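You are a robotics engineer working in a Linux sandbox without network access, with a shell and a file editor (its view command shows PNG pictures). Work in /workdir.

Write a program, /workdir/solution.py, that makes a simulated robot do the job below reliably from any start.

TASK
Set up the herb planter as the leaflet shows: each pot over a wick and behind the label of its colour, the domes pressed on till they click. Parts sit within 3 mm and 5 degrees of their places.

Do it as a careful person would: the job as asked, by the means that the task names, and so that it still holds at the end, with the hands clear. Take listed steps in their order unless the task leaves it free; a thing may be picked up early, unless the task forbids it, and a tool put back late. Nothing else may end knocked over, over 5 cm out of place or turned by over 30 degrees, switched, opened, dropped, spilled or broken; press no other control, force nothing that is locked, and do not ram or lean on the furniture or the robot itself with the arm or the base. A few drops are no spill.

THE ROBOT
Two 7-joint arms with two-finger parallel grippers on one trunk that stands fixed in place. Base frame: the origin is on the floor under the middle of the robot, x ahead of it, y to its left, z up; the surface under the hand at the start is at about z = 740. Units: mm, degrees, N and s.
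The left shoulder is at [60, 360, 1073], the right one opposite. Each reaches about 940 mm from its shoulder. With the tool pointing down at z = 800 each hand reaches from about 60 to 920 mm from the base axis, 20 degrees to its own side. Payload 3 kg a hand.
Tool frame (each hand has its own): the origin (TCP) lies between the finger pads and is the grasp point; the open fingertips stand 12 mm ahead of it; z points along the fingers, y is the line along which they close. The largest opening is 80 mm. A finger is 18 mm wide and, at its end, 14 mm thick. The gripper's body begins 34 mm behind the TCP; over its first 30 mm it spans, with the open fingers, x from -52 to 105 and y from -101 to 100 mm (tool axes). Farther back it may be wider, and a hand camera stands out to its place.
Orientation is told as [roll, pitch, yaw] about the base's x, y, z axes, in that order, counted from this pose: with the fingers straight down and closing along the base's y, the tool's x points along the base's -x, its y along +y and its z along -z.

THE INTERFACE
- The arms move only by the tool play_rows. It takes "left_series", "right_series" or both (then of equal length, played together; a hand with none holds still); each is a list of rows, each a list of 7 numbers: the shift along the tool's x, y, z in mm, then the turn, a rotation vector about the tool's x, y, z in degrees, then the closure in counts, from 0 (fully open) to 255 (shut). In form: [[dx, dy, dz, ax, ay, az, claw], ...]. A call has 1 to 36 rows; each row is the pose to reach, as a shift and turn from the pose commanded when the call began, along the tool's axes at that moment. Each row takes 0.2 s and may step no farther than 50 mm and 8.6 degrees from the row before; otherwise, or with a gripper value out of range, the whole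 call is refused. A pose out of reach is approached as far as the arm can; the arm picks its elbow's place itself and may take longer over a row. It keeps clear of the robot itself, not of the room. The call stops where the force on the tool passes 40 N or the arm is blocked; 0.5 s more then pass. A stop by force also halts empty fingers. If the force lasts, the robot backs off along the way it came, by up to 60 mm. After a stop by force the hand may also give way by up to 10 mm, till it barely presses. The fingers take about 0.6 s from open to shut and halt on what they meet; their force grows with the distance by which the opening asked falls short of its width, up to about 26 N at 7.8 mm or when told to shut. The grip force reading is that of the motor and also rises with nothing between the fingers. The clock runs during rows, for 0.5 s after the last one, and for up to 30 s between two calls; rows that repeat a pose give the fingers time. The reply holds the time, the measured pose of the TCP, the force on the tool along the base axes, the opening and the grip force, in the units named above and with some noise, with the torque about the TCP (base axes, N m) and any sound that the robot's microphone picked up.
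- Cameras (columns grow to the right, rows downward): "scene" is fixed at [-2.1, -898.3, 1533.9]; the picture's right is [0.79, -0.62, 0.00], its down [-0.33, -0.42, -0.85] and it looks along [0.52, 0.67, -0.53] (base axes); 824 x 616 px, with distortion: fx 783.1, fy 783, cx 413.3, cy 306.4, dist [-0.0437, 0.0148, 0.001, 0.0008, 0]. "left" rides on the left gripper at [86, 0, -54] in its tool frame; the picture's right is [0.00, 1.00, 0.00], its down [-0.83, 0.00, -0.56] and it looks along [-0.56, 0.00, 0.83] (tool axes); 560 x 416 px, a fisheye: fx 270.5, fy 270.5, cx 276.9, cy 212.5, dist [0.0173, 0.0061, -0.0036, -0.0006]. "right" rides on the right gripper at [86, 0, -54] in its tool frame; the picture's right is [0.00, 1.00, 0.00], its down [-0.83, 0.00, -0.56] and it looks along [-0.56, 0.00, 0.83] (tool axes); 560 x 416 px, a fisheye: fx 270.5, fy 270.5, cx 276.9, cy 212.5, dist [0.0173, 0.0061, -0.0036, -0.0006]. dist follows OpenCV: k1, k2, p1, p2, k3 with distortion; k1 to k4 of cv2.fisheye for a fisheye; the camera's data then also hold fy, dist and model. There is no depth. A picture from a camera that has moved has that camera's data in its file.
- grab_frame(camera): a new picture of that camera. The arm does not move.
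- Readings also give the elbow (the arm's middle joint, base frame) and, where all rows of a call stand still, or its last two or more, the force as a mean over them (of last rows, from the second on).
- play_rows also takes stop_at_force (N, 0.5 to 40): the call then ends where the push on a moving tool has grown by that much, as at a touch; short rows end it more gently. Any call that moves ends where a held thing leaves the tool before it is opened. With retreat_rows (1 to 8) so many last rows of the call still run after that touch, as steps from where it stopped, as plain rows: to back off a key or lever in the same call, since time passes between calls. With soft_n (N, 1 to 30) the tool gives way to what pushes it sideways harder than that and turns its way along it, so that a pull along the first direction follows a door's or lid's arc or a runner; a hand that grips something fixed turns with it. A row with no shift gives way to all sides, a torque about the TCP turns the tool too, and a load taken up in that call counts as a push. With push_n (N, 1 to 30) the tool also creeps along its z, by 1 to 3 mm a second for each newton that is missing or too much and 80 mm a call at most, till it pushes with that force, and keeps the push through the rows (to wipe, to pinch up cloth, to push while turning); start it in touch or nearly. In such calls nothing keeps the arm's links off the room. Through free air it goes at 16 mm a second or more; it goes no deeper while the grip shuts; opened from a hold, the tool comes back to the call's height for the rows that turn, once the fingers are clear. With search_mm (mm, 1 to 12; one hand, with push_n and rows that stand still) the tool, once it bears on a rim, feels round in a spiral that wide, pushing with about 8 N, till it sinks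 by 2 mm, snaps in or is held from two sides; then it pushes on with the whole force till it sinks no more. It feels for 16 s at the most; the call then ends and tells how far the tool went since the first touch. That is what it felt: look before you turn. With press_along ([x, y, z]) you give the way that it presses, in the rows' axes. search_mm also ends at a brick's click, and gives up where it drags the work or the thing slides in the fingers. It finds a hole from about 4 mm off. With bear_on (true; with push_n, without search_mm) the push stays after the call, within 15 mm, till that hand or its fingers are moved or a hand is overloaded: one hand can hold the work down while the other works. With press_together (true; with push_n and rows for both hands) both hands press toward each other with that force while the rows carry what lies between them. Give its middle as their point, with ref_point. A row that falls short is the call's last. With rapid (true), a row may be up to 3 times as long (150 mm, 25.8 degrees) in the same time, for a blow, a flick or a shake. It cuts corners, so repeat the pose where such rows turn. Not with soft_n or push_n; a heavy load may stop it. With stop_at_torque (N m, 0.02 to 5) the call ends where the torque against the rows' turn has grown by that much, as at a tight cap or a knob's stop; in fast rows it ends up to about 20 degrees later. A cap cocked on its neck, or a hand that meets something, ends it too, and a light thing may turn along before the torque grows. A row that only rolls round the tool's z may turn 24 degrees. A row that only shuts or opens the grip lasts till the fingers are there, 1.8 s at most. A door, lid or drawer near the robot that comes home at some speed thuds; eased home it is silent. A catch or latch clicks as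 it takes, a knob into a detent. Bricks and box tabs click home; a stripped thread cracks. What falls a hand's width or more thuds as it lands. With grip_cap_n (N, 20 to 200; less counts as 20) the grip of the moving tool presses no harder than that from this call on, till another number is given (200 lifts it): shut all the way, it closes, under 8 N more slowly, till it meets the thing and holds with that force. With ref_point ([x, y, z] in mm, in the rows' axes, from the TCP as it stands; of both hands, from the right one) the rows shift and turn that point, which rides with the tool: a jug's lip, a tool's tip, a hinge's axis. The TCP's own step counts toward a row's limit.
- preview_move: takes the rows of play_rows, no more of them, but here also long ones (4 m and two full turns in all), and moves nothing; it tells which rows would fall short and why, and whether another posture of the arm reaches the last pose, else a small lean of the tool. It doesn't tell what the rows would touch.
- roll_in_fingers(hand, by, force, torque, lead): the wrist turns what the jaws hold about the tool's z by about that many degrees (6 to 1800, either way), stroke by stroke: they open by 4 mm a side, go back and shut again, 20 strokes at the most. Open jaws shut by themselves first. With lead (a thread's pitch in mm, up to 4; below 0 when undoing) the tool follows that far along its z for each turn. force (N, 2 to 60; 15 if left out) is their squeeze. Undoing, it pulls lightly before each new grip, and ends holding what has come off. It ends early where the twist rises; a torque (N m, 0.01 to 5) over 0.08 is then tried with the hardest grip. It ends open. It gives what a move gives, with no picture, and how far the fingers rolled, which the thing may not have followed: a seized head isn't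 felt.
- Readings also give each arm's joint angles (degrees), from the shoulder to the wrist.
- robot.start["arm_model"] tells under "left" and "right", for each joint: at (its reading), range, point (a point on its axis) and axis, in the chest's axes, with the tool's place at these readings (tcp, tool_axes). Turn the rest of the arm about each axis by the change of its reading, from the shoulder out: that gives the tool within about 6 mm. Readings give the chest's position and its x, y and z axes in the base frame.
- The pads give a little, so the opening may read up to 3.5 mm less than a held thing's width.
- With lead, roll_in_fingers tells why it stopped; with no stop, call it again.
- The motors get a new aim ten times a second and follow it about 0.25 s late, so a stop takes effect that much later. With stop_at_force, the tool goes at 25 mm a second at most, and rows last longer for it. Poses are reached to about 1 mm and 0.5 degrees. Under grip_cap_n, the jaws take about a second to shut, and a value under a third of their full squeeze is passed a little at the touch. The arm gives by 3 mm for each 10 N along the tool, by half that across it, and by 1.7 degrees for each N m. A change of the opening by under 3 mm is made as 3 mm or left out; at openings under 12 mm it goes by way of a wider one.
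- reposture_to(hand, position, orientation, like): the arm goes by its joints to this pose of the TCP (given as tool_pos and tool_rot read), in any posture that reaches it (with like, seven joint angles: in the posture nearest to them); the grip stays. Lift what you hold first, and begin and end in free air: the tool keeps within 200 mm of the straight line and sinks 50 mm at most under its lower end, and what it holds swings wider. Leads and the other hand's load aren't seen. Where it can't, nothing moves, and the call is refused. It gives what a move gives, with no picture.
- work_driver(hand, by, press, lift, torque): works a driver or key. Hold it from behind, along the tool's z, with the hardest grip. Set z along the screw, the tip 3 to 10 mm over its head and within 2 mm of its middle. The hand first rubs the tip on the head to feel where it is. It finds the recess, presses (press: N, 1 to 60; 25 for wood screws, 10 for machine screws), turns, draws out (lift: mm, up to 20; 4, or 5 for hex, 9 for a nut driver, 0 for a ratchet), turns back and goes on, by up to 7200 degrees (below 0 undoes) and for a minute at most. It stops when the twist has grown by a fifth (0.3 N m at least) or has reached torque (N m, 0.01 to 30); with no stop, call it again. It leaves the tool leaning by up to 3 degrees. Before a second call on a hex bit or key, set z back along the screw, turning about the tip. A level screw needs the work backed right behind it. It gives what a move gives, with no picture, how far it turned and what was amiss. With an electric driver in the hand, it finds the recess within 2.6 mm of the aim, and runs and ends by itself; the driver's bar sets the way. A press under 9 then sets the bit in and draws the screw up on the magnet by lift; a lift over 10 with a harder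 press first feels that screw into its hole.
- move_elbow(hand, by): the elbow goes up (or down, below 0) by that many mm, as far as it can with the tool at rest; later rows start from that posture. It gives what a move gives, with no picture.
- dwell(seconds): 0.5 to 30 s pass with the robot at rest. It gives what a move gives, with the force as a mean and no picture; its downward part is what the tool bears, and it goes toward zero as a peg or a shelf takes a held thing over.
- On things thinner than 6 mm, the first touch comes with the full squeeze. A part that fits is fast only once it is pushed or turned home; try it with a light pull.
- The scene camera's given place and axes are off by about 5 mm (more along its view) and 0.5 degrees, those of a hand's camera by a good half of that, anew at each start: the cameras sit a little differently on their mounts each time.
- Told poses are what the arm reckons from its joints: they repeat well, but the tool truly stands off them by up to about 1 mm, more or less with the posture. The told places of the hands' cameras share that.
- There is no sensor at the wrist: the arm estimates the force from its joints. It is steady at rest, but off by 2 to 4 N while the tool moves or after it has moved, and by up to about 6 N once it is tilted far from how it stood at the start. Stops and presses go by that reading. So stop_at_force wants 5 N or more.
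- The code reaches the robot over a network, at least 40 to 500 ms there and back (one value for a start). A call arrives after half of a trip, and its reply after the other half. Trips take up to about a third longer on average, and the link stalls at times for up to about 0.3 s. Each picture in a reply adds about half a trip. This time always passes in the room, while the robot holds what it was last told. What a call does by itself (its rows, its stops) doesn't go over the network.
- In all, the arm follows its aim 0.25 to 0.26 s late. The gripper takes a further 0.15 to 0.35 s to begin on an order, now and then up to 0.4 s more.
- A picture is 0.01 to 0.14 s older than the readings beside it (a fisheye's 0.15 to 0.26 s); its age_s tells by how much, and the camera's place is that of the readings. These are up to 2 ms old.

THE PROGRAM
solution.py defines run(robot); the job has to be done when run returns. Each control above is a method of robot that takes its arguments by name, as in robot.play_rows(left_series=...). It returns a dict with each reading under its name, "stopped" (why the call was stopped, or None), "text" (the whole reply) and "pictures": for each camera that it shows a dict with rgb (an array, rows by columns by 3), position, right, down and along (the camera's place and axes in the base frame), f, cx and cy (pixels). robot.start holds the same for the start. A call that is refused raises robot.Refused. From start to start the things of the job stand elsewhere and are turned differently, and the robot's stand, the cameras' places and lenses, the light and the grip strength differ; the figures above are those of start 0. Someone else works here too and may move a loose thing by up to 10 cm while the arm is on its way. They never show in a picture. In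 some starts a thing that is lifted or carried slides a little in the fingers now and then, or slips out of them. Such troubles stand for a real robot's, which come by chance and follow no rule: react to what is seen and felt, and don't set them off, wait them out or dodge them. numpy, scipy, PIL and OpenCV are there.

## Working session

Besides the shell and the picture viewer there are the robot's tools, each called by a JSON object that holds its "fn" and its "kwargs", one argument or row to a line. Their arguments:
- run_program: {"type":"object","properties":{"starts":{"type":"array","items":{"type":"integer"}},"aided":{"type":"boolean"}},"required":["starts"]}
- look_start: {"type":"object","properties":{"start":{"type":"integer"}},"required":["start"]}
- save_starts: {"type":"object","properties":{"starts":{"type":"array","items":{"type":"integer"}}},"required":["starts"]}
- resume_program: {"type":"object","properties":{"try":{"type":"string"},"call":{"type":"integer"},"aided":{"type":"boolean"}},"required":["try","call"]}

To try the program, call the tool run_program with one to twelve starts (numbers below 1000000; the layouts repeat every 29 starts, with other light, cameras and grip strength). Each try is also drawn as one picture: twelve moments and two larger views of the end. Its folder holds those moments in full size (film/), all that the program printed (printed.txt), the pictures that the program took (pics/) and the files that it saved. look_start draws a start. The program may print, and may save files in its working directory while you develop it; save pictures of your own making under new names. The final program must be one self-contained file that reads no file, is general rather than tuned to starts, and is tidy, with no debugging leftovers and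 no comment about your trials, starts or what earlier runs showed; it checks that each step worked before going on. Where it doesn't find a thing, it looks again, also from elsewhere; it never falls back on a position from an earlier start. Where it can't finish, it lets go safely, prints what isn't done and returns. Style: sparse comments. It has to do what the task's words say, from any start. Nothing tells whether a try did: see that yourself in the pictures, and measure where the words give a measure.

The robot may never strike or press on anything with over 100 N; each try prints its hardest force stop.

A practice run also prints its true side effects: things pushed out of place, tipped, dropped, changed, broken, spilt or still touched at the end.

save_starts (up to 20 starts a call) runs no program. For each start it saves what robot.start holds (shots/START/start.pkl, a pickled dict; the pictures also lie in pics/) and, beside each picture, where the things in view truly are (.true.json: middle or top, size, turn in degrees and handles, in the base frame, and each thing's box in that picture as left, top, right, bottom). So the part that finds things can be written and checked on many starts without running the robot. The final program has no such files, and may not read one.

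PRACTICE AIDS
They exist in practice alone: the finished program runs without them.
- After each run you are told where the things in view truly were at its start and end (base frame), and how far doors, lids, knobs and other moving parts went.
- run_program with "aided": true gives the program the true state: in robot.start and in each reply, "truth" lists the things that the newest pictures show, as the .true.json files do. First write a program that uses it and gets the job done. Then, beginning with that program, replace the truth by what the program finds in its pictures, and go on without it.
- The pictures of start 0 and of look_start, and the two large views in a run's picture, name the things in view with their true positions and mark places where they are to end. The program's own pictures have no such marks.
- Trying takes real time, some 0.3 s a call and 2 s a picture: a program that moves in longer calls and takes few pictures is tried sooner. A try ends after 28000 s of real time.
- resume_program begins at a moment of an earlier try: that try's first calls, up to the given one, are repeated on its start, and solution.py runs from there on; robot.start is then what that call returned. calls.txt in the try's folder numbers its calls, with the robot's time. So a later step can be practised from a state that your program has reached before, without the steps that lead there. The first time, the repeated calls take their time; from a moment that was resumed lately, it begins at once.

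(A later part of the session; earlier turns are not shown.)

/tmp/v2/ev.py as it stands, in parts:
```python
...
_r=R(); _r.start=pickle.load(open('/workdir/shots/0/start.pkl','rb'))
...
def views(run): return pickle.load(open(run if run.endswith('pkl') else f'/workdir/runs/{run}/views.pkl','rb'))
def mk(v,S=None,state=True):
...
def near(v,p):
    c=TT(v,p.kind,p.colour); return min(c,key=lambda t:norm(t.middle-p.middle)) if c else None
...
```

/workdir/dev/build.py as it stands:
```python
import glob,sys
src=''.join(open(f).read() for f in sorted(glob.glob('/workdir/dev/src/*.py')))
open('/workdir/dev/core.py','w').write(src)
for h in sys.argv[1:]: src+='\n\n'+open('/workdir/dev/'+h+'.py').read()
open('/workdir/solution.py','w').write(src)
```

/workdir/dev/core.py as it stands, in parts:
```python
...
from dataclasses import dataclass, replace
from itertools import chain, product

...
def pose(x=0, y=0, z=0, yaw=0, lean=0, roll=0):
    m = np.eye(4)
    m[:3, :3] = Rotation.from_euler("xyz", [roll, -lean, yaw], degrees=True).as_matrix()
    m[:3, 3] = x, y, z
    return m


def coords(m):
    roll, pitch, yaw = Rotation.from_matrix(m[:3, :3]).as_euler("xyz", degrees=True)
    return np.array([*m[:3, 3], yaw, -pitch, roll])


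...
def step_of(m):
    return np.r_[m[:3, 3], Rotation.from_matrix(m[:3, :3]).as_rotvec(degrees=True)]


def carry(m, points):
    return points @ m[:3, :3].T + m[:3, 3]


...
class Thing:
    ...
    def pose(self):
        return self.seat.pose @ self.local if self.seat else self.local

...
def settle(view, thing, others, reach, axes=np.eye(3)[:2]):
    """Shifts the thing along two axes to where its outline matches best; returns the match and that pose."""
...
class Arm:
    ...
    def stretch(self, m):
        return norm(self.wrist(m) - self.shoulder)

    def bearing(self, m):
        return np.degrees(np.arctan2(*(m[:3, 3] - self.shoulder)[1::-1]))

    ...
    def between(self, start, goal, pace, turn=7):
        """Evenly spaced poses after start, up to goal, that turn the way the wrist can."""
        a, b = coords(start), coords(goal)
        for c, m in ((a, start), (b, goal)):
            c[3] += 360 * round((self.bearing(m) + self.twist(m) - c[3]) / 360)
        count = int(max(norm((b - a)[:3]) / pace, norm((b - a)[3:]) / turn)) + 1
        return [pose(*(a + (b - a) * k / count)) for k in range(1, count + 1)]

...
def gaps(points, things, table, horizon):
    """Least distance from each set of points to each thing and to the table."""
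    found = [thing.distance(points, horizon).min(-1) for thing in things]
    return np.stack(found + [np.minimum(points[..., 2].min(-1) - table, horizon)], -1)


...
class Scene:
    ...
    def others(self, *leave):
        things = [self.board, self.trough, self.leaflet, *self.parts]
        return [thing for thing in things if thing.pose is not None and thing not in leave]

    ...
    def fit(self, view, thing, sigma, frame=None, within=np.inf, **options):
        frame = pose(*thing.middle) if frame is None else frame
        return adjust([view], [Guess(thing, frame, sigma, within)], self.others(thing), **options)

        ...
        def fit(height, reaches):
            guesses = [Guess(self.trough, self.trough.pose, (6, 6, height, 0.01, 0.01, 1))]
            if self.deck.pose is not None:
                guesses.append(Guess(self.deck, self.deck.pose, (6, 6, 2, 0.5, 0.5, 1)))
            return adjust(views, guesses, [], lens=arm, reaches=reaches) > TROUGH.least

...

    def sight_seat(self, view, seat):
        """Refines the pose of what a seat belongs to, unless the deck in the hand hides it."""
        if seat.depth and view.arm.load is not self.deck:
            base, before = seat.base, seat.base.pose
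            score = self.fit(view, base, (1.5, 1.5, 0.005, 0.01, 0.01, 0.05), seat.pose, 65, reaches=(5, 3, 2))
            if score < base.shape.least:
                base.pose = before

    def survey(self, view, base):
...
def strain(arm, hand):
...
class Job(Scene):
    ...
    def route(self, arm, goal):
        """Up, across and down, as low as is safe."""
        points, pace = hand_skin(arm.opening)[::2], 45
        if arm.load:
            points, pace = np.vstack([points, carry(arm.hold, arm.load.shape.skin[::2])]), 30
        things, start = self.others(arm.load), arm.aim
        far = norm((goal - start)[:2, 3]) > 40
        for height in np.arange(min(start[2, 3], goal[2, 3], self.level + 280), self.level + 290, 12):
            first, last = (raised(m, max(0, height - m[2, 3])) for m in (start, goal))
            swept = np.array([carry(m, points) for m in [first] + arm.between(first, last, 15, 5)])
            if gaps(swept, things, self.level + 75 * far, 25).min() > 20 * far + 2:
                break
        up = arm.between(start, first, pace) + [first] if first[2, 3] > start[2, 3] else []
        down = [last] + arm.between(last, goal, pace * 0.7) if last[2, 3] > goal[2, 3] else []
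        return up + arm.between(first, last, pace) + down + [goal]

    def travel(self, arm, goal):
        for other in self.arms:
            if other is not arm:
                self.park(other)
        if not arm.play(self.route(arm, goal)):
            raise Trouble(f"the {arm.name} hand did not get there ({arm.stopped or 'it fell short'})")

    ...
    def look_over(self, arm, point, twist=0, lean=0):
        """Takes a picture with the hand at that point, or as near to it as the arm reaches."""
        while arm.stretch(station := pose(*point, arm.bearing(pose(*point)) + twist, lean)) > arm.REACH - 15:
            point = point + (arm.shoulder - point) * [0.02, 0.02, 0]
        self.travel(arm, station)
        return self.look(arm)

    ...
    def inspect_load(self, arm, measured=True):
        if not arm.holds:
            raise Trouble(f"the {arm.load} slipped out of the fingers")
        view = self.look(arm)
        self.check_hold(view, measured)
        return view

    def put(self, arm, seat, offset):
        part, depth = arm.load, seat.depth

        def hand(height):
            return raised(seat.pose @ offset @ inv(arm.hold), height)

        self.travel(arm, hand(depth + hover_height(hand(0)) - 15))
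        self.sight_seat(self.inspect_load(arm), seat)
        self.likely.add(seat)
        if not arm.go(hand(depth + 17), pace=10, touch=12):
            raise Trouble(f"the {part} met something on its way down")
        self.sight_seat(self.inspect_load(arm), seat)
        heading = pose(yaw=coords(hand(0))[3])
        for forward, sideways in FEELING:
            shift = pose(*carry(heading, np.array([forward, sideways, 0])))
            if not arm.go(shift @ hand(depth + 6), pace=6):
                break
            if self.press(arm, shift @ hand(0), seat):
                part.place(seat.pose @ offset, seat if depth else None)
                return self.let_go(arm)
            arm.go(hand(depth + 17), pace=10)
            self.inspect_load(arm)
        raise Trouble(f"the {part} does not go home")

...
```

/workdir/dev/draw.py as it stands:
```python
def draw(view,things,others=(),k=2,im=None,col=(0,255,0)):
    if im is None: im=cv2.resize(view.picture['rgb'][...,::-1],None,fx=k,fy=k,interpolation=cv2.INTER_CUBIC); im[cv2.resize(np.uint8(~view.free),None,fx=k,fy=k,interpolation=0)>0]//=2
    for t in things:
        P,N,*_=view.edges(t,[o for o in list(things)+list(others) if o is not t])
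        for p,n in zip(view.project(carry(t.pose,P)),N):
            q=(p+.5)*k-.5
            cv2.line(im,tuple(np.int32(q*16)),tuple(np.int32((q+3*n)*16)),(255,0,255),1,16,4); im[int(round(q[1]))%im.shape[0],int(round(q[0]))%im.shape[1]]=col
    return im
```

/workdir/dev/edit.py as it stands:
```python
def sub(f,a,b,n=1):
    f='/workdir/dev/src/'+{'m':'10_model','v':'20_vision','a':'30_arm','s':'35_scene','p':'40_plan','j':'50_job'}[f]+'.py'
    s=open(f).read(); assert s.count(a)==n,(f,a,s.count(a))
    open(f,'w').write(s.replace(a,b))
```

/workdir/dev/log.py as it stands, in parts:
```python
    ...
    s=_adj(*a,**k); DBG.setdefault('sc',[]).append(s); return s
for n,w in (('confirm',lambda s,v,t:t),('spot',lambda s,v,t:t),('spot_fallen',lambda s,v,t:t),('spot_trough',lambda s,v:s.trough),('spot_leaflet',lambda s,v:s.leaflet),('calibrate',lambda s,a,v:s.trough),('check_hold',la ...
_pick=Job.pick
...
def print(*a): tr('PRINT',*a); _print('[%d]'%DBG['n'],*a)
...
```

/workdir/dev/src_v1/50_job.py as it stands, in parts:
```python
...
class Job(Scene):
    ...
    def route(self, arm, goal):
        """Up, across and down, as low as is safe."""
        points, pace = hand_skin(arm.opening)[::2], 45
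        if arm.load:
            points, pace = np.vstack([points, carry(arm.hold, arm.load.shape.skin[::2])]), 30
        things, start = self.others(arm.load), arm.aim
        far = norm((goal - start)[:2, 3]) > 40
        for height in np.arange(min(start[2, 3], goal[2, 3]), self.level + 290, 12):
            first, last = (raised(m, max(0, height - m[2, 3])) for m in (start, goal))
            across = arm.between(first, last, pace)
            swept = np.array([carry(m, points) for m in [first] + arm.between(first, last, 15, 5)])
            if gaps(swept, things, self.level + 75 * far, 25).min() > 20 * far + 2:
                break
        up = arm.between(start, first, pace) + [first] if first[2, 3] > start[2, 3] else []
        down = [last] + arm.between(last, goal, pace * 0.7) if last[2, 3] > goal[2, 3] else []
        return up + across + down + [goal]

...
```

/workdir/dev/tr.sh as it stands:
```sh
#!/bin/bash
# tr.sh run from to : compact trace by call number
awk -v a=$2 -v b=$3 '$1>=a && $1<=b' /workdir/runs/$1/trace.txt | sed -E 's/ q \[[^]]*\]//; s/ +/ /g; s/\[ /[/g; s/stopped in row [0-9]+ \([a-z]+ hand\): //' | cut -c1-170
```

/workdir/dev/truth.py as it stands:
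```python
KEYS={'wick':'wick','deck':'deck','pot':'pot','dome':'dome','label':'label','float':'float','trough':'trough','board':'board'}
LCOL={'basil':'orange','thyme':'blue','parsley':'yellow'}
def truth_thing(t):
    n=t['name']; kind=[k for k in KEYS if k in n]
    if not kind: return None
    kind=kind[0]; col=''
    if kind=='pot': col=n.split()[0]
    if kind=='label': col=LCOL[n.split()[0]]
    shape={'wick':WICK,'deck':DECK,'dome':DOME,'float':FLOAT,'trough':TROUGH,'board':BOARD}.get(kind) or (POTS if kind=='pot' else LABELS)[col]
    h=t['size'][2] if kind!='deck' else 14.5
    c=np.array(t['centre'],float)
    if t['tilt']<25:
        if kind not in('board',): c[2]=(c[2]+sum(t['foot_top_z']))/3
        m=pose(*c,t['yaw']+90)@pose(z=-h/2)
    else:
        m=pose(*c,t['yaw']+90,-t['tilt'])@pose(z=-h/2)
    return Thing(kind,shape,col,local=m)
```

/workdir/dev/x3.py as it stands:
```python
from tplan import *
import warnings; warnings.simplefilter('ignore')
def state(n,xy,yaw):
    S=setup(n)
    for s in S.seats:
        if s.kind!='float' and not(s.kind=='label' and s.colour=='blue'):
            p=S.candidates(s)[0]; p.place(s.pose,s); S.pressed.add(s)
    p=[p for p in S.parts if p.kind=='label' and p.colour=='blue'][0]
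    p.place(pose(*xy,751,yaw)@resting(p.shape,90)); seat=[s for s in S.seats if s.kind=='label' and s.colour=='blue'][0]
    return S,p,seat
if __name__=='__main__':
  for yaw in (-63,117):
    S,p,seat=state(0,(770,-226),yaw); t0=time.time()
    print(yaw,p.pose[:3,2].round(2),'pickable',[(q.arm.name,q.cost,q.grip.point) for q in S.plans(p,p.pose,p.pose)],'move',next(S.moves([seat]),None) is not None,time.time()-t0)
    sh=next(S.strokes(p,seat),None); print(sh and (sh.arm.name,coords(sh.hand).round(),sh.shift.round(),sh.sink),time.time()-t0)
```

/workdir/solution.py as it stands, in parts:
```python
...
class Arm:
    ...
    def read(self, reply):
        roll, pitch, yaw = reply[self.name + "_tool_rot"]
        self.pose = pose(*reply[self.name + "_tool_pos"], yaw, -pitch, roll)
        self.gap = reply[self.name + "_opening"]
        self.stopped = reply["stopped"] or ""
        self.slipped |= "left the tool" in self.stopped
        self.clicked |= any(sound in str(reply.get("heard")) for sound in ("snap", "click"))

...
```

```bash
cd /workdir && dev/tr.sh 032_start232 251 282 | grep -v -E "let_go|route" | cut -c1-150 | head -60; dev/tr.sh 032_start232 336 355 | grep -E "check_hold|sight_seat|PRESS|confirm"; grep -E "^(289|29[0-9]) " runs/032_start240/trace.txt | grep -E "travel|PICK" | sed -E 's/ +/ /g' | cut -c1-230; python3 - <<'E'
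import sys; sys.path.insert(0,'/workdir/dev')
from ev import *
V=views('032_start232'); v=[x for x in V if x['tag'].startswith('look_from') or x['tag'].startswith('look_over')][-1]
im=cv2.imdecode(v['pic']['rgb'],1)[...,::-1]; cv2.imwrite('/workdir/dev/o.png',cv2.resize(im[120:330,100:480],None,fx=3,fy=3,interpolation=cv2.INTER_CUBIC))
print(_r.start['arm_model']['left'] if '_r' in dir() else '')
E
```

```text
251 537 r travel 14 [821.7 -246.5 861.5 0.2 10. 0. ] miss [-0.2 0.6 -0. ] gap 50.4 F [-2.7 1.1 0. ] OK 
252 537 LOOK 79 pick<pick right
252 537 confirm yellow label True 0.74 moved [3.4 1.8 0. ] at [825.1 -244.7 754. -0.2 0. -0. ] err [0.1 0.3 0. ] label
252 537 confirm orange label True 0.62 moved [0.1 3.4 -3.4] at [793.1 -140.5 820.8 86.2 -83.3 -106.5] err [0.6 1.5 -0.9] 
252 537 confirm blue label True 0.81 moved [0.1 1.3 -0. ] at [793.4 -218.8 752.8 -133.5 -90. 57. ] err [0.8 1.4 -0.2] 
252 537 confirm float True 0.68 moved [0.6 -0.4 0. ] at [866.2 -382.5 751. -0. 0.1 0.3] err [0.1 0.3 0. ] 
253 540 r pick 5 [825.1 -244.7 818.5 -0.2 10. -0. ] miss [-0.4 -0.3 -0.3] gap 50.4 F [-2.6 -0.3 0.8] OK 
254 542 r pick 5 [825.1 -244.7 798.5 -0.2 10. -0. ] miss [0.2 -0.2 0.4] gap 50.4 F [-1.8 -0.8 0.7] OK 
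255 543 r pick 3 [825.1 -244.7 798.5 -0.2 10. -0. ] miss [0.2 -0.2 0.3] gap 35.5 F [-2. -0.7 0.8] OK 
256 546 r pick 11 [825.1 -244.7 864.5 -0.2 10. -0. ] miss [-0. -0.5 -0. ] gap 35.5 F [-0.4 -1.3 0.3] OK 
257 546 LOOK 80 inspect_load<pick right
257 546 check_hold yellow label None 0.63 moved [-0. 0.2 -0.1] at [824.9 -245.1 819.6 -0.4 0.1 -0.1] err [0.9 0.9 -0.4] 
258 551 r travel 14 [754.1 -101. 911.4 -0.1 9.7 -0. ] miss [-0.3 0.7 -0.2] gap 35.5 F [-0.3 -0.4 -0.9] OK 
259 551 LOOK 81 inspect_load<put right
259 551 check_hold yellow label None 0.59 moved [0. 0. 0.] at [753.8 -100.2 866.3 0. 0.3 -0. ] err [0.6 0.8 -0.7] 
259 551 sight_seat deck None 0.71 moved [1.5 0.5 0. ] at [793.5 -45.5 804.1 -0.2 0. 0. ] err [4.5 0.5 0. ] deck
260 554 r put 5 [755.6 -100.5 880.7 -0.1 9.7 -0. ] miss [-0.5 -0. -0.4] gap 35.5 F [-0.1 0. 1.8] OK 
261 554 LOOK 82 inspect_load<put right
261 554 check_hold yellow label None 0.63 moved [0.4 -0.1 0.5] at [755.5 -100.4 835.9 0. 0.5 0. ] err [0.3 0.5 -0.1] 
261 554 sight_seat deck None 0.67 moved [1.5 0.2 0. ] at [795. -45.2 804.1 -0.2 0. 0. ] err [6. 0.8 0. ] deck
262 556 r put 3 [756.9 -100.2 869.3 -0.1 9.5 -0. ] miss [0.1 -0.6 -0.3] gap 35.5 F [-2.5 0.7 -1. ] OK 
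263 558 r press 12 [756.9 -100.2 837.3 -0.1 9.5 -0. ] miss [-0.1 0.3 26.1] gap 35.5 F [-2.8 -0.3 0.8] STOP the force on the tool changed 
264 560 r press 2 [756.9 -100.2 863.4 -0.1 9.5 -0. ] miss [0. 0.3 0. ] gap 35.5 F [-2.5 -0.1 0.8] OK 
264 560 PRESS yellow label label of the yellow row False short 22.1
265 561 r put 3 [756.9 -100.2 880.3 -0.1 9.5 -0. ] miss [-0.2 -0.8 0.2] gap 35.5 F [-2.9 -1.2 0.6] OK 
266 561 LOOK 83 inspect_load<put right
266 561 check_hold yellow label None 0.64 moved [-0. 0. -0.] at [756.7 -101. 836.1 -0.3 0. -0.1] err [0.7 0. 0.1] 
267 563 r put 3 [755.6 -100.2 869.3 -0.1 9.5 -0. ] miss [-0.2 0.4 -0.3] gap 35.5 F [-0.1 1. 1.5] OK 
268 565 r press 12 [755.6 -100.2 837.3 -0.1 9.5 -0. ] miss [0.6 0.4 26.3] gap 35.5 F [-0.6 0.8 2.3] STOP the force on the tool changed 
269 567 r press 2 [755.6 -100.2 863.6 -0.1 9.5 -0. ] miss [-0.7 -0.6 0. ] gap 35.5 F [-0.9 -1.1 2.6] OK 
269 567 PRESS yellow label label of the yellow row False short 22.3
270 568 r put 3 [756.9 -100.2 880.3 -0.1 9.5 -0. ] miss [-0.6 -0.5 -0.5] gap 35.5 F [-1.5 -0.7 -0.1] OK 
271 568 LOOK 84 inspect_load<put right
271 568 check_hold yellow label None 0.57 moved [-0. 0. -0.] at [756. -100.4 835.4 0.3 -0.4 0.3] err [0.2 0.5 0.1] 
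272 570 r put 3 [758.2 -100.2 869.3 -0.1 9.5 -0. ] miss [-0.4 -0. 0.4] gap 35.5 F [-1.6 1.2 0.2] OK 
273 572 r press 12 [758.2 -100.2 837.3 -0.1 9.5 -0. ] miss [0. 0.2 26.2] gap 35.5 F [-1.3 0.8 3.1] STOP the force on the tool changed 
274 573 r press 2 [758.2 -100.2 863.5 -0.1 9.5 -0. ] miss [-0.1 0.1 0. ] gap 35.5 F [-1.6 0.6 2.5] OK 
274 573 PRESS yellow label label of the yellow row False short 22.2
275 575 r put 3 [756.9 -100.2 880.3 -0.1 9.5 -0. ] miss [-0.4 -0.1 -0.1] gap 35.5 F [-1.6 -0.9 -0.3] OK 
276 575 LOOK 85 inspect_load<put right
276 575 check_hold yellow label None 0.70 moved [-0. 0. -0.] at [756.4 -100.3 835.8 -0.2 -0.1 -0.1] err [0.5 0.7 -0.2] 
277 577 r put 3 [756.9 -98.7 869.3 -0.1 9.5 -0. ] miss [0.2 -0.4 0. ] gap 35.5 F [-1.7 -0.6 0.6] OK 
278 579 r press 12 [756.9 -98.7 837.3 -0.1 9.5 -0. ] miss [0. -0.2 26.2] gap 35.5 F [-0.3 0.4 1.1] STOP the force on the tool changed 
279 580 r press 2 [756.9 -98.7 863.5 -0.1 9.5 -0. ] miss [0. -0.3 0.1] gap 35.5 F [-0.6 0.6 1.1] OK 
279 580 PRESS yellow label label of the yellow row False short 22.3
280 582 r put 3 [756.9 -100.2 880.3 -0.1 9.5 -0. ] miss [-0.5 0.4 0. ] gap 35.5 F [-2.4 -0.8 -0.9] OK 
281 582 LOOK 86 inspect_load<put right
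281 582 check_hold yellow label None 0.69 moved [-0.3 -0.2 -0.4] at [756.4 -99.7 835.5 -0. 0.5 0.2] err [0.1 0.2 -0.2] 
282 584 r put 3 [757.3 -101.6 869.7 -0.3 9.3 0.1] miss [0.1 -0.4 -0.3] gap 35.5 F [-1.8 -1.6 0.1] OK 
341 677 confirm yellow label True 0.86 moved [2.9 1. 0. ] at [825.1 -244.9 754. -0.1 0. -0. ] err [0.1 1.1 0. ] label
341 677 confirm orange label True 0.60 moved [4.5 -4.9 3.4] at [797.6 -145.4 824.2 82.8 -83.3 -106.5] err [4.9 -2.1 2.4] 
341 677 confirm blue label True 0.79 moved [0.3 -0.3 0. ] at [793.6 -219.1 752.8 -80.6 -90. 109.9] err [1. 1.1 -0.2] 
341 677 confirm float True 0.90 moved [0.1 -0.6 -0. ] at [866.3 -383.1 751. -0. 0.2 0.3] err [0.1 -0.3 0. ] 
346 686 check_hold yellow label None 0.69 moved [-0.2 0.2 -0.1] at [824.6 -244.4 819.7 -0.3 -0.3 -0.1] err [0.7 0.7 -0.3] 
348 691 check_hold yellow label None 0.71 moved [-0. 0. 0.] at [751.9 -100.6 854. -0.3 0.2 0.1] err [0.8 0.4 -0. ] 
348 691 sight_seat deck None 0.91 moved [-0.1 0. -0. ] at [790.1 -45.7 804.1 -0.2 0. 0. ] err [1.1 0.3 0. ] deck
350 693 check_hold yellow label None 0.89 moved [-0.7 0.1 0.2] at [751.3 -100.9 835.9 -0.3 -0.6 0.2] err [-0.5 1. -0.1] 
350 693 sight_seat deck None 0.93 moved [-0.1 0. 0. ] at [790. -45.7 804.1 -0.2 0. 0. ] err [1. 0.3 0. ] deck
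353 700 PRESS yellow label label of the yellow row True short 0.4
290 538 l travel 15 [687.5 25.7 927.9 -0.1 -0. 0. ] miss [-0.4 0.1 -0.7] gap 21.6 F [-0.8 -2.3 -0.9] q [20 37 10 85 -7 57 32] OK 
291 538 PICK blue label left cost 28.8 [ 722.7 -199.3 752.8 134.9 -90. -37.4] grip [-14.8 0. 41. 0. 40. 0. ]
292 542 l travel 32 [ 682. -193.8 817.6 172.3 -50. -0. ] miss [ 2.6 141.1 90.6] gap 46.6 F [-1.1 -2.3 1.7] q [ 32 71 13 26 -21 98 -29] STOP 
294 546 l travel 11 [686.9 26.1 927.9 -0.2 -0. 0. ] miss [-0.5 1. 0.9] gap 46.6 F [-1.1 -0.2 0.3] q [23 36 5 86 -4 56 30] OK 
295 546 PICK blue label left cost 33.0 [ 722.7 -199.3 752.8 134.9 -90. -37.4] grip [-14.8 0. 41. 0. 40. 0. ]
296 550 l travel 32 [ 682. -193.8 817.6 172.3 -50. -0. ] miss [ 1.7 139.6 87.4] gap 46.6 F [-1.9 1.8 -0.6] q [ 33 71 9 26 -18 98 -31] STOP 
298 554 l travel 12 [688. 26.5 927.9 0. -0. 0. ] miss [-0.4 0.7 0. ] gap 46.6 F [-1.5 1.1 0.3] q [25 37 2 86 -2 56 29] OK 
299 554 PICK blue label left cost 36.7 [ 722.7 -199.3 752.8 134.9 -90. -37.4] grip [-14.8 0. 41. 0. 40. 0. ]
```

View /workdir/dev/o.png

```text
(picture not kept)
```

```bash
cd /workdir && grep -E "calibrate|spot_trough|sight_seat|confirm deck" runs/032_start232/trace.txt | sed -E 's/ +/ /g; s/\[ /[/g; s/ None//' | cut -c1-140 | head -48; cat > dev/e31.py <<'E'
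from ev import *
for run in sorted(glob.glob('/workdir/runs/0[1-3]*/views.pkl')):
    V=views(run); out={}
    for v in V:
        for f in v['fits']:
            if f[0]=='sight_seat' and f[8] is not None and f[1] in('deck','trough','pot'):
                k=S0.parts[v['load']].kind if (S0:=globals().get('S0') or Job(_r)) and v['load'] is not None else '?'
                out.setdefault(k,[]).append(norm(f[8][:2]))
    if out: print(run.split('/')[3],' '.join('%s %.1f/%.1f'%(k,np.median(e),max(e)) for k,e in out.items()))
E
cd dev && timeout 500 python3 e31.py
```

```text
 0 0 spot_trough trough True 0.68 moved at [787.6 -43.6 750.5 0.2 -0. -0. ] err [-2.4 1.4 -0.5] 
 3 7 spot_trough trough True 0.75 moved [6.3 -5.7 -3.9] at [793.9 -49.3 746.6 -0.5 -0. -0. ] err [3.9 -4.3 -4.4] 
 9 22 calibrate trough True 0.67 moved [-3.4 3.9 4.4] at [790.5 -45.4 751. -0. -0. -0. ] err [0.5 -0.4 0. ] 
 12 31 spot_trough trough True 0.71 moved [-2.2 0.1 1.6] at [788.3 -45.3 752.6 0.2 -0. 0. ] err [-1.7 -0.3 1.6] 
 18 46 calibrate trough True 0.67 moved [1.9 0.4 -1.6] at [790.2 -44.9 751. -0.1 0. -0. ] err [0.2 0.1 -0. ] 
 32 81 sight_seat trough 0.77 moved [1.3 -0.8 -0. ] at [791.5 -45.7 751. -0.1 0. -0. ] err [1.5 -0.7 -0. ] 
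 34 86 sight_seat trough 0.74 moved [0.3 0.3 0. ] at [791.8 -45.4 751. -0.1 0. -0. ] err [1.8 -0.4 0. ] 
 49 115 sight_seat trough 0.78 moved [-0.9 -0.2 -0. ] at [790.9 -45.6 751. -0.1 0. -0. ] err [0.9 -0.6 0. ] 
 51 119 sight_seat trough 0.72 moved [1.1 0.2 -0. ] at [791.9 -45.4 751. -0.1 0. 0. ] err [1.9 -0.4 -0. ] 
 66 147 sight_seat trough 0.74 moved [-1.2 -0.1 -0. ] at [790.8 -45.5 751. -0.1 0. 0. ] err [0.8 -0.5 -0. ] 
 68 150 sight_seat trough 0.68 moved [-0.2 0. -0. ] at [790.6 -45.5 751. -0.1 0. 0. ] err [0.6 -0.5 -0. ] 
 79 172 confirm deck True 0.87 moved [-0.1 0. 0.1] at [640.1 -44.6 751.3 -0.1 -0. 0. ] err [0.1 0.4 0.2] 
 81 175 confirm deck True 0.81 moved [-0.1 0.2 0.1] at [640. -44.5 751.3 -0.1 0.2 0. ] err [-0.1 0.5 0.2] 
 88 187 sight_seat trough 0.00 moved [0. 0. 0.] at [790. -45.1 751. -0.2 0. 0. ] err [-0. -0.1 -0. ] 
 90 190 sight_seat trough 0.00 moved [0. 0. 0.] at [790. -45.1 751. -0.2 0. 0. ] err [-0. -0.1 -0. ] 
 96 200 confirm deck True 0.93 moved [0.8 0.1 0. ] at [790.8 -45. 804.1 -0.2 0. 0. ] err [-0.2 1. 0. ] deck
107 221 sight_seat deck 0.84 moved [0.5 -0. -0. ] at [791.3 -45. 804.1 -0.2 0. 0. ] err [0.3 1. 0. ] deck
109 224 sight_seat deck 0.90 moved [-0.4 -0. -0. ] at [790.9 -45. 804.1 -0.2 0. 0. ] err [-0.1 1. 0. ] deck
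127 262 sight_seat deck 0.94 moved [0.9 -1.2 -0. ] at [791.8 -46.2 804.1 -0.1 0. 0. ] err [0.8 -0.2 0. ] deck
129 266 sight_seat deck 0.92 moved [0.3 -0. 0. ] at [792.1 -46.3 804.1 -0.1 0. 0. ] err [1.1 -0.3 0. ] deck
146 299 sight_seat deck 0.95 moved [-0.4 0.5 -0. ] at [791.7 -45.8 804.1 -0.1 0. 0. ] err [0.7 0.2 0. ] deck
148 302 sight_seat deck 0.97 moved [0.3 -0.2 0. ] at [792. -46. 804.1 -0.1 0. 0. ] err [1. 0. 0.] deck
165 338 sight_seat orange pot 0.86 moved [-0.1 0.4 0. ] at [806.6 48.9 776.9 -0.1 0. 0. ] err [0.6 -0.1 -0.1] pot of the orange row
167 342 sight_seat orange pot 0.79 moved [0. 0. 0.] at [806.6 48.9 776.9 -0.1 0. 0. ] err [0.6 -0.1 -0.1] pot of the orange row
186 380 sight_seat blue pot 0.86 moved [-2.2 1.7 0. ] at [805.2 -24.7 776.9 -0.1 0. 0. ] err [0.2 1.3 -0.1] pot of the blue row
188 383 sight_seat blue pot 0.72 moved [0.3 -0.3 0. ] at [805.5 -25. 776.9 -0.1 0. 0. ] err [0.5 1. -0.1] pot of the blue row
206 415 sight_seat yellow pot 0.77 moved [-1.3 1.1 0. ] at [805.4 -99.4 776.9 -0.1 0. 0. ] err [0.4 0.6 -0.1] pot of the yellow row
208 418 sight_seat yellow pot 0.64 moved [-0. -0.1 0. ] at [805.3 -99.5 776.9 -0.1 0. 0. ] err [0.3 0.5 -0.1] pot of the yellow row
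259 551 sight_seat deck 0.71 moved [1.5 0.5 0. ] at [793.5 -45.5 804.1 -0.2 0. 0. ] err [4.5 0.5 0. ] deck
261 554 sight_seat deck 0.67 moved [1.5 0.2 0. ] at [795. -45.2 804.1 -0.2 0. 0. ] err [6. 0.8 0. ] deck
318 635 sight_seat board 0.68 moved [0.4 0.2 -0. ] at [790.5 -44.6 751. -0.1 0. -0. ] err [70.5 0.5 11. ] 
320 638 sight_seat board 0.65 moved [0.1 0.4 -0. ] at [790.7 -44.3 751. -0.1 0. -0. ] err [70.7 0.9 11. ] 
348 691 sight_seat deck 0.91 moved [-0.1 0. -0. ] at [790.1 -45.7 804.1 -0.2 0. 0. ] err [1.1 0.3 0. ] deck
350 693 sight_seat deck 0.93 moved [-0.1 0. 0. ] at [790. -45.7 804.1 -0.2 0. 0. ] err [1. 0.3 0. ] deck
384 829 sight_seat deck 0.83 moved [-0.7 0.4 0. ] at [789.6 -45.2 804.1 0.1 0. 0. ] err [-0.4 0.8 0. ] deck
386 832 sight_seat deck 0.81 moved [-0.6 0. -0. ] at [789. -45.1 804.1 0.1 0. 0. ] err [-1. 0.9 0. ] deck
420 940 sight_seat deck 0.00 moved [0. 0. 0.] at [790. -44.1 804.1 -0.1 0. 0. ] err [-0. 0.9 0. ] deck
422 946 sight_seat deck 0.76 moved [-1.6 0.8 0. ] at [788.3 -43.3 804.1 -0.1 0. 0. ] err [-1.7 1.7 0. ] deck
439 978 sight_seat deck 0.76 moved [1.4 -0.7 -0. ] at [789.8 -44. 804.1 -0.1 0. 0. ] err [0.8 1. 0. ] deck
441 981 sight_seat deck 0.86 moved [-0.3 0.1 0. ] at [789.5 -43.9 804.1 -0.1 0. 0. ] err [0.5 1.1 0. ] deckTraceback (most recent call last):
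  File "/workdir/dev/e31.py", line 7, in <module>
    k=S0.parts[v['load']].kind if (S0:=globals().get('S0') or Job(_r)) and v['load'] is not None else '?'
                                                                  ^^
NameError: name '_r' is not defined
```

```bash
cd /workdir/dev && cat > e31.py <<'E'
from ev import *
import warnings,collections; warnings.simplefilter('ignore')
rng=np.random.default_rng(0); res=collections.defaultdict(list); k=int(sys.argv[1])
for run in sorted(glob.glob('/workdir/runs/01[2569]*/views.pkl')+glob.glob('/workdir/runs/032*/views.pkl'))[k::2]:
    V=views(run); S=None; last=None
    for v in V:
        if v['tag']!='inspect_load<put' or v['seat'] is None or not any(f[0]=='sight_seat' for f in v['fits']) or not v['truth']: continue
        S,view=mk(v,S); seat=(S.holders+S.seats)[v['seat']]; base=seat.base; load=view.arm.load
        if load is S.deck or base is S.board: continue
        first=last!=v['seat']; last=v['seat']
        t=near(v,base)
        if not t: continue
        f=[f for f in v['fits'] if f[0]=='check_hold']
        if f: load.pose=f[0][7]
        p0=base.pose; tp=t.pose.copy()
        if base.shape.spins: tp[:3,:3]=p0[:3,:3]
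        true_seat=(tp@seat.offset)[:2,3] if base.shape.spins else (pose(*tp[:3,3],coords(p0)[3])@seat.offset)[:2,3]
        for mag in (1,3.5):
            a=rng.uniform(0,6.28); start=pose(*(true_seat-seat.pose[:2,3])+mag*np.array([np.cos(a),np.sin(a)]))@base.pose; out=[]
            base.pose=start
            for st in (start,settle(view,base,S.others(base),6)[1]):
                base.pose=st; sc=S.fit(view,base,(1.5,1.5,.005,.01,.01,.05),seat.pose,65,reaches=(5,3,2))
                if sc<base.shape.least: base.pose=start
                out.append((sc,norm(seat.pose[:2,3]-true_seat)))
            res[(load.kind,first,mag)].append((out[0][1],out[1][1],max(out)[1])); base.pose=p0
pickle.dump(dict(res),open(f'e31_{k}.pkl','wb'))
E
(timeout 570 python3 e31.py 0 &) ; timeout 570 python3 e31.py 1; sleep 25; python3 - <<'E'
import pickle,numpy as np,collections
R=collections.defaultdict(list)
for k in (0,1):
    for a,b in pickle.load(open(f'/workdir/dev/e31_{k}.pkl','rb')).items(): R[a]+=b
for a in sorted(R):
    e=np.array(R[a]); print(a,len(e),' | '.join('med %.1f p90 %.1f max %.1f >2.5:%d'%(np.median(c),np.percentile(c,90),c.max(),(c>2.5).sum()) for c in e.T))
E
```

```text
('dome', False, 1) 42 med 1.0 p90 1.7 max 2.8 >2.5:1 | med 1.0 p90 1.7 max 2.8 >2.5:1 | med 1.0 p90 1.7 max 2.8 >2.5:1
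('dome', False, 3.5) 42 med 1.6 p90 3.5 max 5.6 >2.5:19 | med 1.0 p90 1.7 max 3.8 >2.5:2 | med 1.0 p90 1.7 max 3.8 >2.5:2
('dome', True, 1) 42 med 1.1 p90 1.5 max 2.8 >2.5:1 | med 1.1 p90 1.5 max 2.8 >2.5:1 | med 1.1 p90 1.5 max 2.8 >2.5:1
('dome', True, 3.5) 42 med 1.2 p90 3.4 max 3.5 >2.5:6 | med 1.1 p90 1.6 max 3.5 >2.5:2 | med 1.1 p90 1.6 max 3.5 >2.5:2
('float', False, 1) 16 med 1.1 p90 1.9 max 2.3 >2.5:0 | med 1.2 p90 1.9 max 2.3 >2.5:0 | med 1.2 p90 1.9 max 2.3 >2.5:0
('float', False, 3.5) 16 med 2.3 p90 3.5 max 5.2 >2.5:7 | med 1.3 p90 3.5 max 5.5 >2.5:3 | med 1.3 p90 3.5 max 5.5 >2.5:3
('float', True, 1) 13 med 1.0 p90 1.4 max 1.4 >2.5:0 | med 1.0 p90 1.4 max 1.4 >2.5:0 | med 1.0 p90 1.4 max 1.4 >2.5:0
('float', True, 3.5) 13 med 3.5 p90 3.5 max 3.5 >2.5:9 | med 3.5 p90 3.5 max 3.5 >2.5:7 | med 3.5 p90 3.5 max 3.5 >2.5:7
('label', False, 1) 69 med 1.6 p90 2.2 max 3.0 >2.5:2 | med 1.6 p90 2.3 max 4.9 >2.5:4 | med 1.6 p90 2.3 max 4.9 >2.5:3
('label', False, 3.5) 69 med 3.4 p90 3.5 max 3.9 >2.5:48 | med 1.8 p90 3.5 max 3.5 >2.5:13 | med 1.9 p90 3.5 max 3.5 >2.5:14
('label', True, 1) 36 med 1.0 p90 2.0 max 2.4 >2.5:0 | med 1.0 p90 2.1 max 2.7 >2.5:1 | med 1.0 p90 2.1 max 2.7 >2.5:1
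('label', True, 3.5) 36 med 3.5 p90 3.8 max 4.7 >2.5:23 | med 1.2 p90 3.5 max 3.5 >2.5:7 | med 1.2 p90 3.5 max 3.5 >2.5:7
('pot', False, 1) 42 med 1.1 p90 1.7 max 2.3 >2.5:0 | med 1.1 p90 1.7 max 2.3 >2.5:0 | med 1.1 p90 1.7 max 2.3 >2.5:0
('pot', False, 3.5) 42 med 1.1 p90 3.5 max 3.5 >2.5:9 | med 1.1 p90 1.7 max 2.3 >2.5:0 | med 1.1 p90 1.7 max 2.3 >2.5:0
('pot', True, 1) 42 med 1.1 p90 1.7 max 1.9 >2.5:0 | med 1.1 p90 1.7 max 1.9 >2.5:0 | med 1.1 p90 1.7 max 1.9 >2.5:0
('pot', True, 3.5) 42 med 1.1 p90 1.8 max 3.5 >2.5:3 | med 1.1 p90 1.7 max 1.9 >2.5:0 | med 1.1 p90 1.7 max 1.9 >2.5:0
('wick', False, 1) 59 med 1.1 p90 2.0 max 2.6 >2.5:1 | med 1.1 p90 2.2 max 4.0 >2.5:1 | med 1.1 p90 2.0 max 2.6 >2.5:1
('wick', False, 3.5) 59 med 2.2 p90 3.5 max 4.4 >2.5:27 | med 1.2 p90 2.1 max 3.0 >2.5:2 | med 1.1 p90 2.1 max 3.4 >2.5:2
('wick', True, 1) 49 med 1.0 p90 1.7 max 2.0 >2.5:0 | med 1.1 p90 1.7 max 2.1 >2.5:0 | med 1.1 p90 1.7 max 2.0 >2.5:0
('wick', True, 3.5) 49 med 1.3 p90 3.5 max 5.0 >2.5:12 | med 1.1 p90 1.8 max 2.1 >2.5:0 | med 1.1 p90 1.8 max 2.1 >2.5:0
```

```bash
cd /workdir/dev && python3 - <<'E'
from edit import sub
sub('s','''    def sight_seat(self, view, seat):
        """Refines the pose of what a seat belongs to, unless the deck in the hand hides it."""
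        if seat.depth and view.arm.load is not self.deck:
            base, before = seat.base, seat.base.pose
            score = self.fit(view, base, (1.5, 1.5, 0.005, 0.01, 0.01, 0.05), seat.pose, 65, reaches=(5, 3, 2))
            if score < base.shape.least:
                base.pose = before
''','''    def sight_seat(self, view, seat, search):
        """Refines the pose of what a seat belongs to, unless the deck in the hand hides it; tells whether it did."""
        if not seat.depth or view.arm.load is self.deck:
            return False
        base, before = seat.base, seat.base.pose
        if search:
            base.pose = settle(view, base, self.others(base), 6)[1]
        score = self.fit(view, base, (1.5, 1.5, 0.005, 0.01, 0.01, 0.05), seat.pose, 65, reaches=(5, 3, 2))
        if score < base.shape.least:
            base.pose = before
        return score >= base.shape.least
''')
sub('j','''        self.sight_seat(self.inspect_load(arm), seat)
        self.likely.add(seat)
''','''        sighted = self.sight_seat(self.inspect_load(arm), seat, search=True)
        self.likely.add(seat)
''')
sub('j','''        self.sight_seat(self.inspect_load(arm), seat)
        heading''','''        self.sight_seat(self.inspect_load(arm), seat, search=not sighted)
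        heading''')
sub('a','''    def bearing(self, m):''','''    def drawn_in(self, m, margin=0):
        """The pose, shifted towards the shoulder as far as it takes to reach it."""
        while self.stretch(m) > self.REACH - margin:
            m = pose(*0.005 * (self.shoulder - m[:3, 3])[:2]) @ m
        return m

    def bearing(self, m):''')
sub('j','''        while arm.stretch(station := pose(*point, arm.bearing(pose(*point)) + twist, lean)) > arm.REACH - 15:
            point = point + (arm.shoulder - point) * [0.02, 0.02, 0]
        self.travel(arm, station)
''','''        self.travel(arm, arm.drawn_in(pose(*point, arm.bearing(pose(*point)) + twist, lean), 15))
''')
sub('j','''            swept = np.array([carry(m, points) for m in [first] + arm.between(first, last, 15, 5)])
            if gaps(swept, things, self.level + 75 * far, 25).min() > 20 * far + 2:
                break
''','''            swept = np.array([carry(arm.drawn_in(m), points) for m in [first] + arm.between(first, last, 15, 5)])
            if gaps(swept, things, self.level + 75 * far, 25).min() > 20 * far + 2:
                break
        corners = [first, *map(arm.drawn_in, arm.between(first, last, pace)[:-1]), last]
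        across = [m for a, b in pairwise(corners) for m in arm.between(a, b, pace + 2, 7.5)]
''')
sub('j','return up + arm.between(first, last, pace) + down + [goal]','return up + across + down + [goal]')
sub('m','from itertools import chain, product','from itertools import chain, pairwise, product')
E
sed -i "s/('sight_seat',lambda s,v,t:t.base)/('sight_seat',lambda s,v,t:t.base)/" log.py; cd .. && python3 dev/build.py && cd dev && cat > x8.py <<'E'
from x3 import *
S,p,seat=state(8,(700,-196),117); arm=S.arms[0]; arm.aim=pose(687.5,25.7,927.9); arm.opening=46
path=S.route(arm,pose(682,-193.8,817.6,172.3,-50))
print([round(arm.stretch(m)) for m in path]); st=[step_of(inv(a)@b) for a,b in zip([arm.aim]+path,path)]
print(max(norm(s[:3]) for s in st),max(norm(s[3:]) for s in st),len(path))
rng=np.random.default_rng(0); worst=[0,0]
for k in range(150):
    arm=S.arms[k%2]; ends=[]
    while len(ends)<2:
        m=pose(rng.uniform(450,850),rng.uniform(-450,450),rng.uniform(860,1000),rng.uniform(-180,180),rng.uniform(-55,55))
        if np.isfinite(strain(arm,m)): ends.append(m)
    arm.aim=ends[0]; path=S.route(arm,ends[1]); st=[step_of(inv(a)@b) for a,b in zip([arm.aim]+path,path)]
    worst=np.maximum(worst,[max(norm(s[:3]) for s in st),max(norm(s[3:]) for s in st)])
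print(worst)
E
timeout 500 python3 x8.py
```

```text
[636, 646, 656, 667, 677, 688, 697, 702, 703, 702, 703, 703, 701, 701, 704, 701, 700, 702, 703, 703, 695, 686, 677, 668, 661, 654, 649, 646, 646, 650, 655, 655]
24.000000000000057 6.937074813004193 32
[44.6  7. ]
```

```bash
cd /workdir && python3 dev/build.py && cp solution.py dev/solution_033.py && awk 'length>120' solution.py | wc -l
cat > dev/chk.py <<'E'
import re,sys,numpy as np
# paste-free check is done by eye; helper: chk.py "<truly at the end line>"
s=sys.stdin.read()
for line in s.strip().split('\n'):
    T=[(n.strip(),np.array([float(x) for x in m.split(',')]),float(t)) for n,m,t in re.findall(r'([a-z ]+) middle \[(.*?)\], turned (\S+)',line)]
    d=[t for t in T if 'deck' in t[0]][0]; a=np.radians(((d[2]+90+90)%180)-90); R=np.array([[np.cos(a),np.sin(a),0],[-np.sin(a),np.cos(a),0],[0,0,1]])
    print(' '.join('%s%s'%(n.split()[0][:2]+n.split()[-1][0],(R@(m-d[1])).round().astype(int).tolist()) for n,m,t in T if 'deck' not in n))
E
```

```text
0
```

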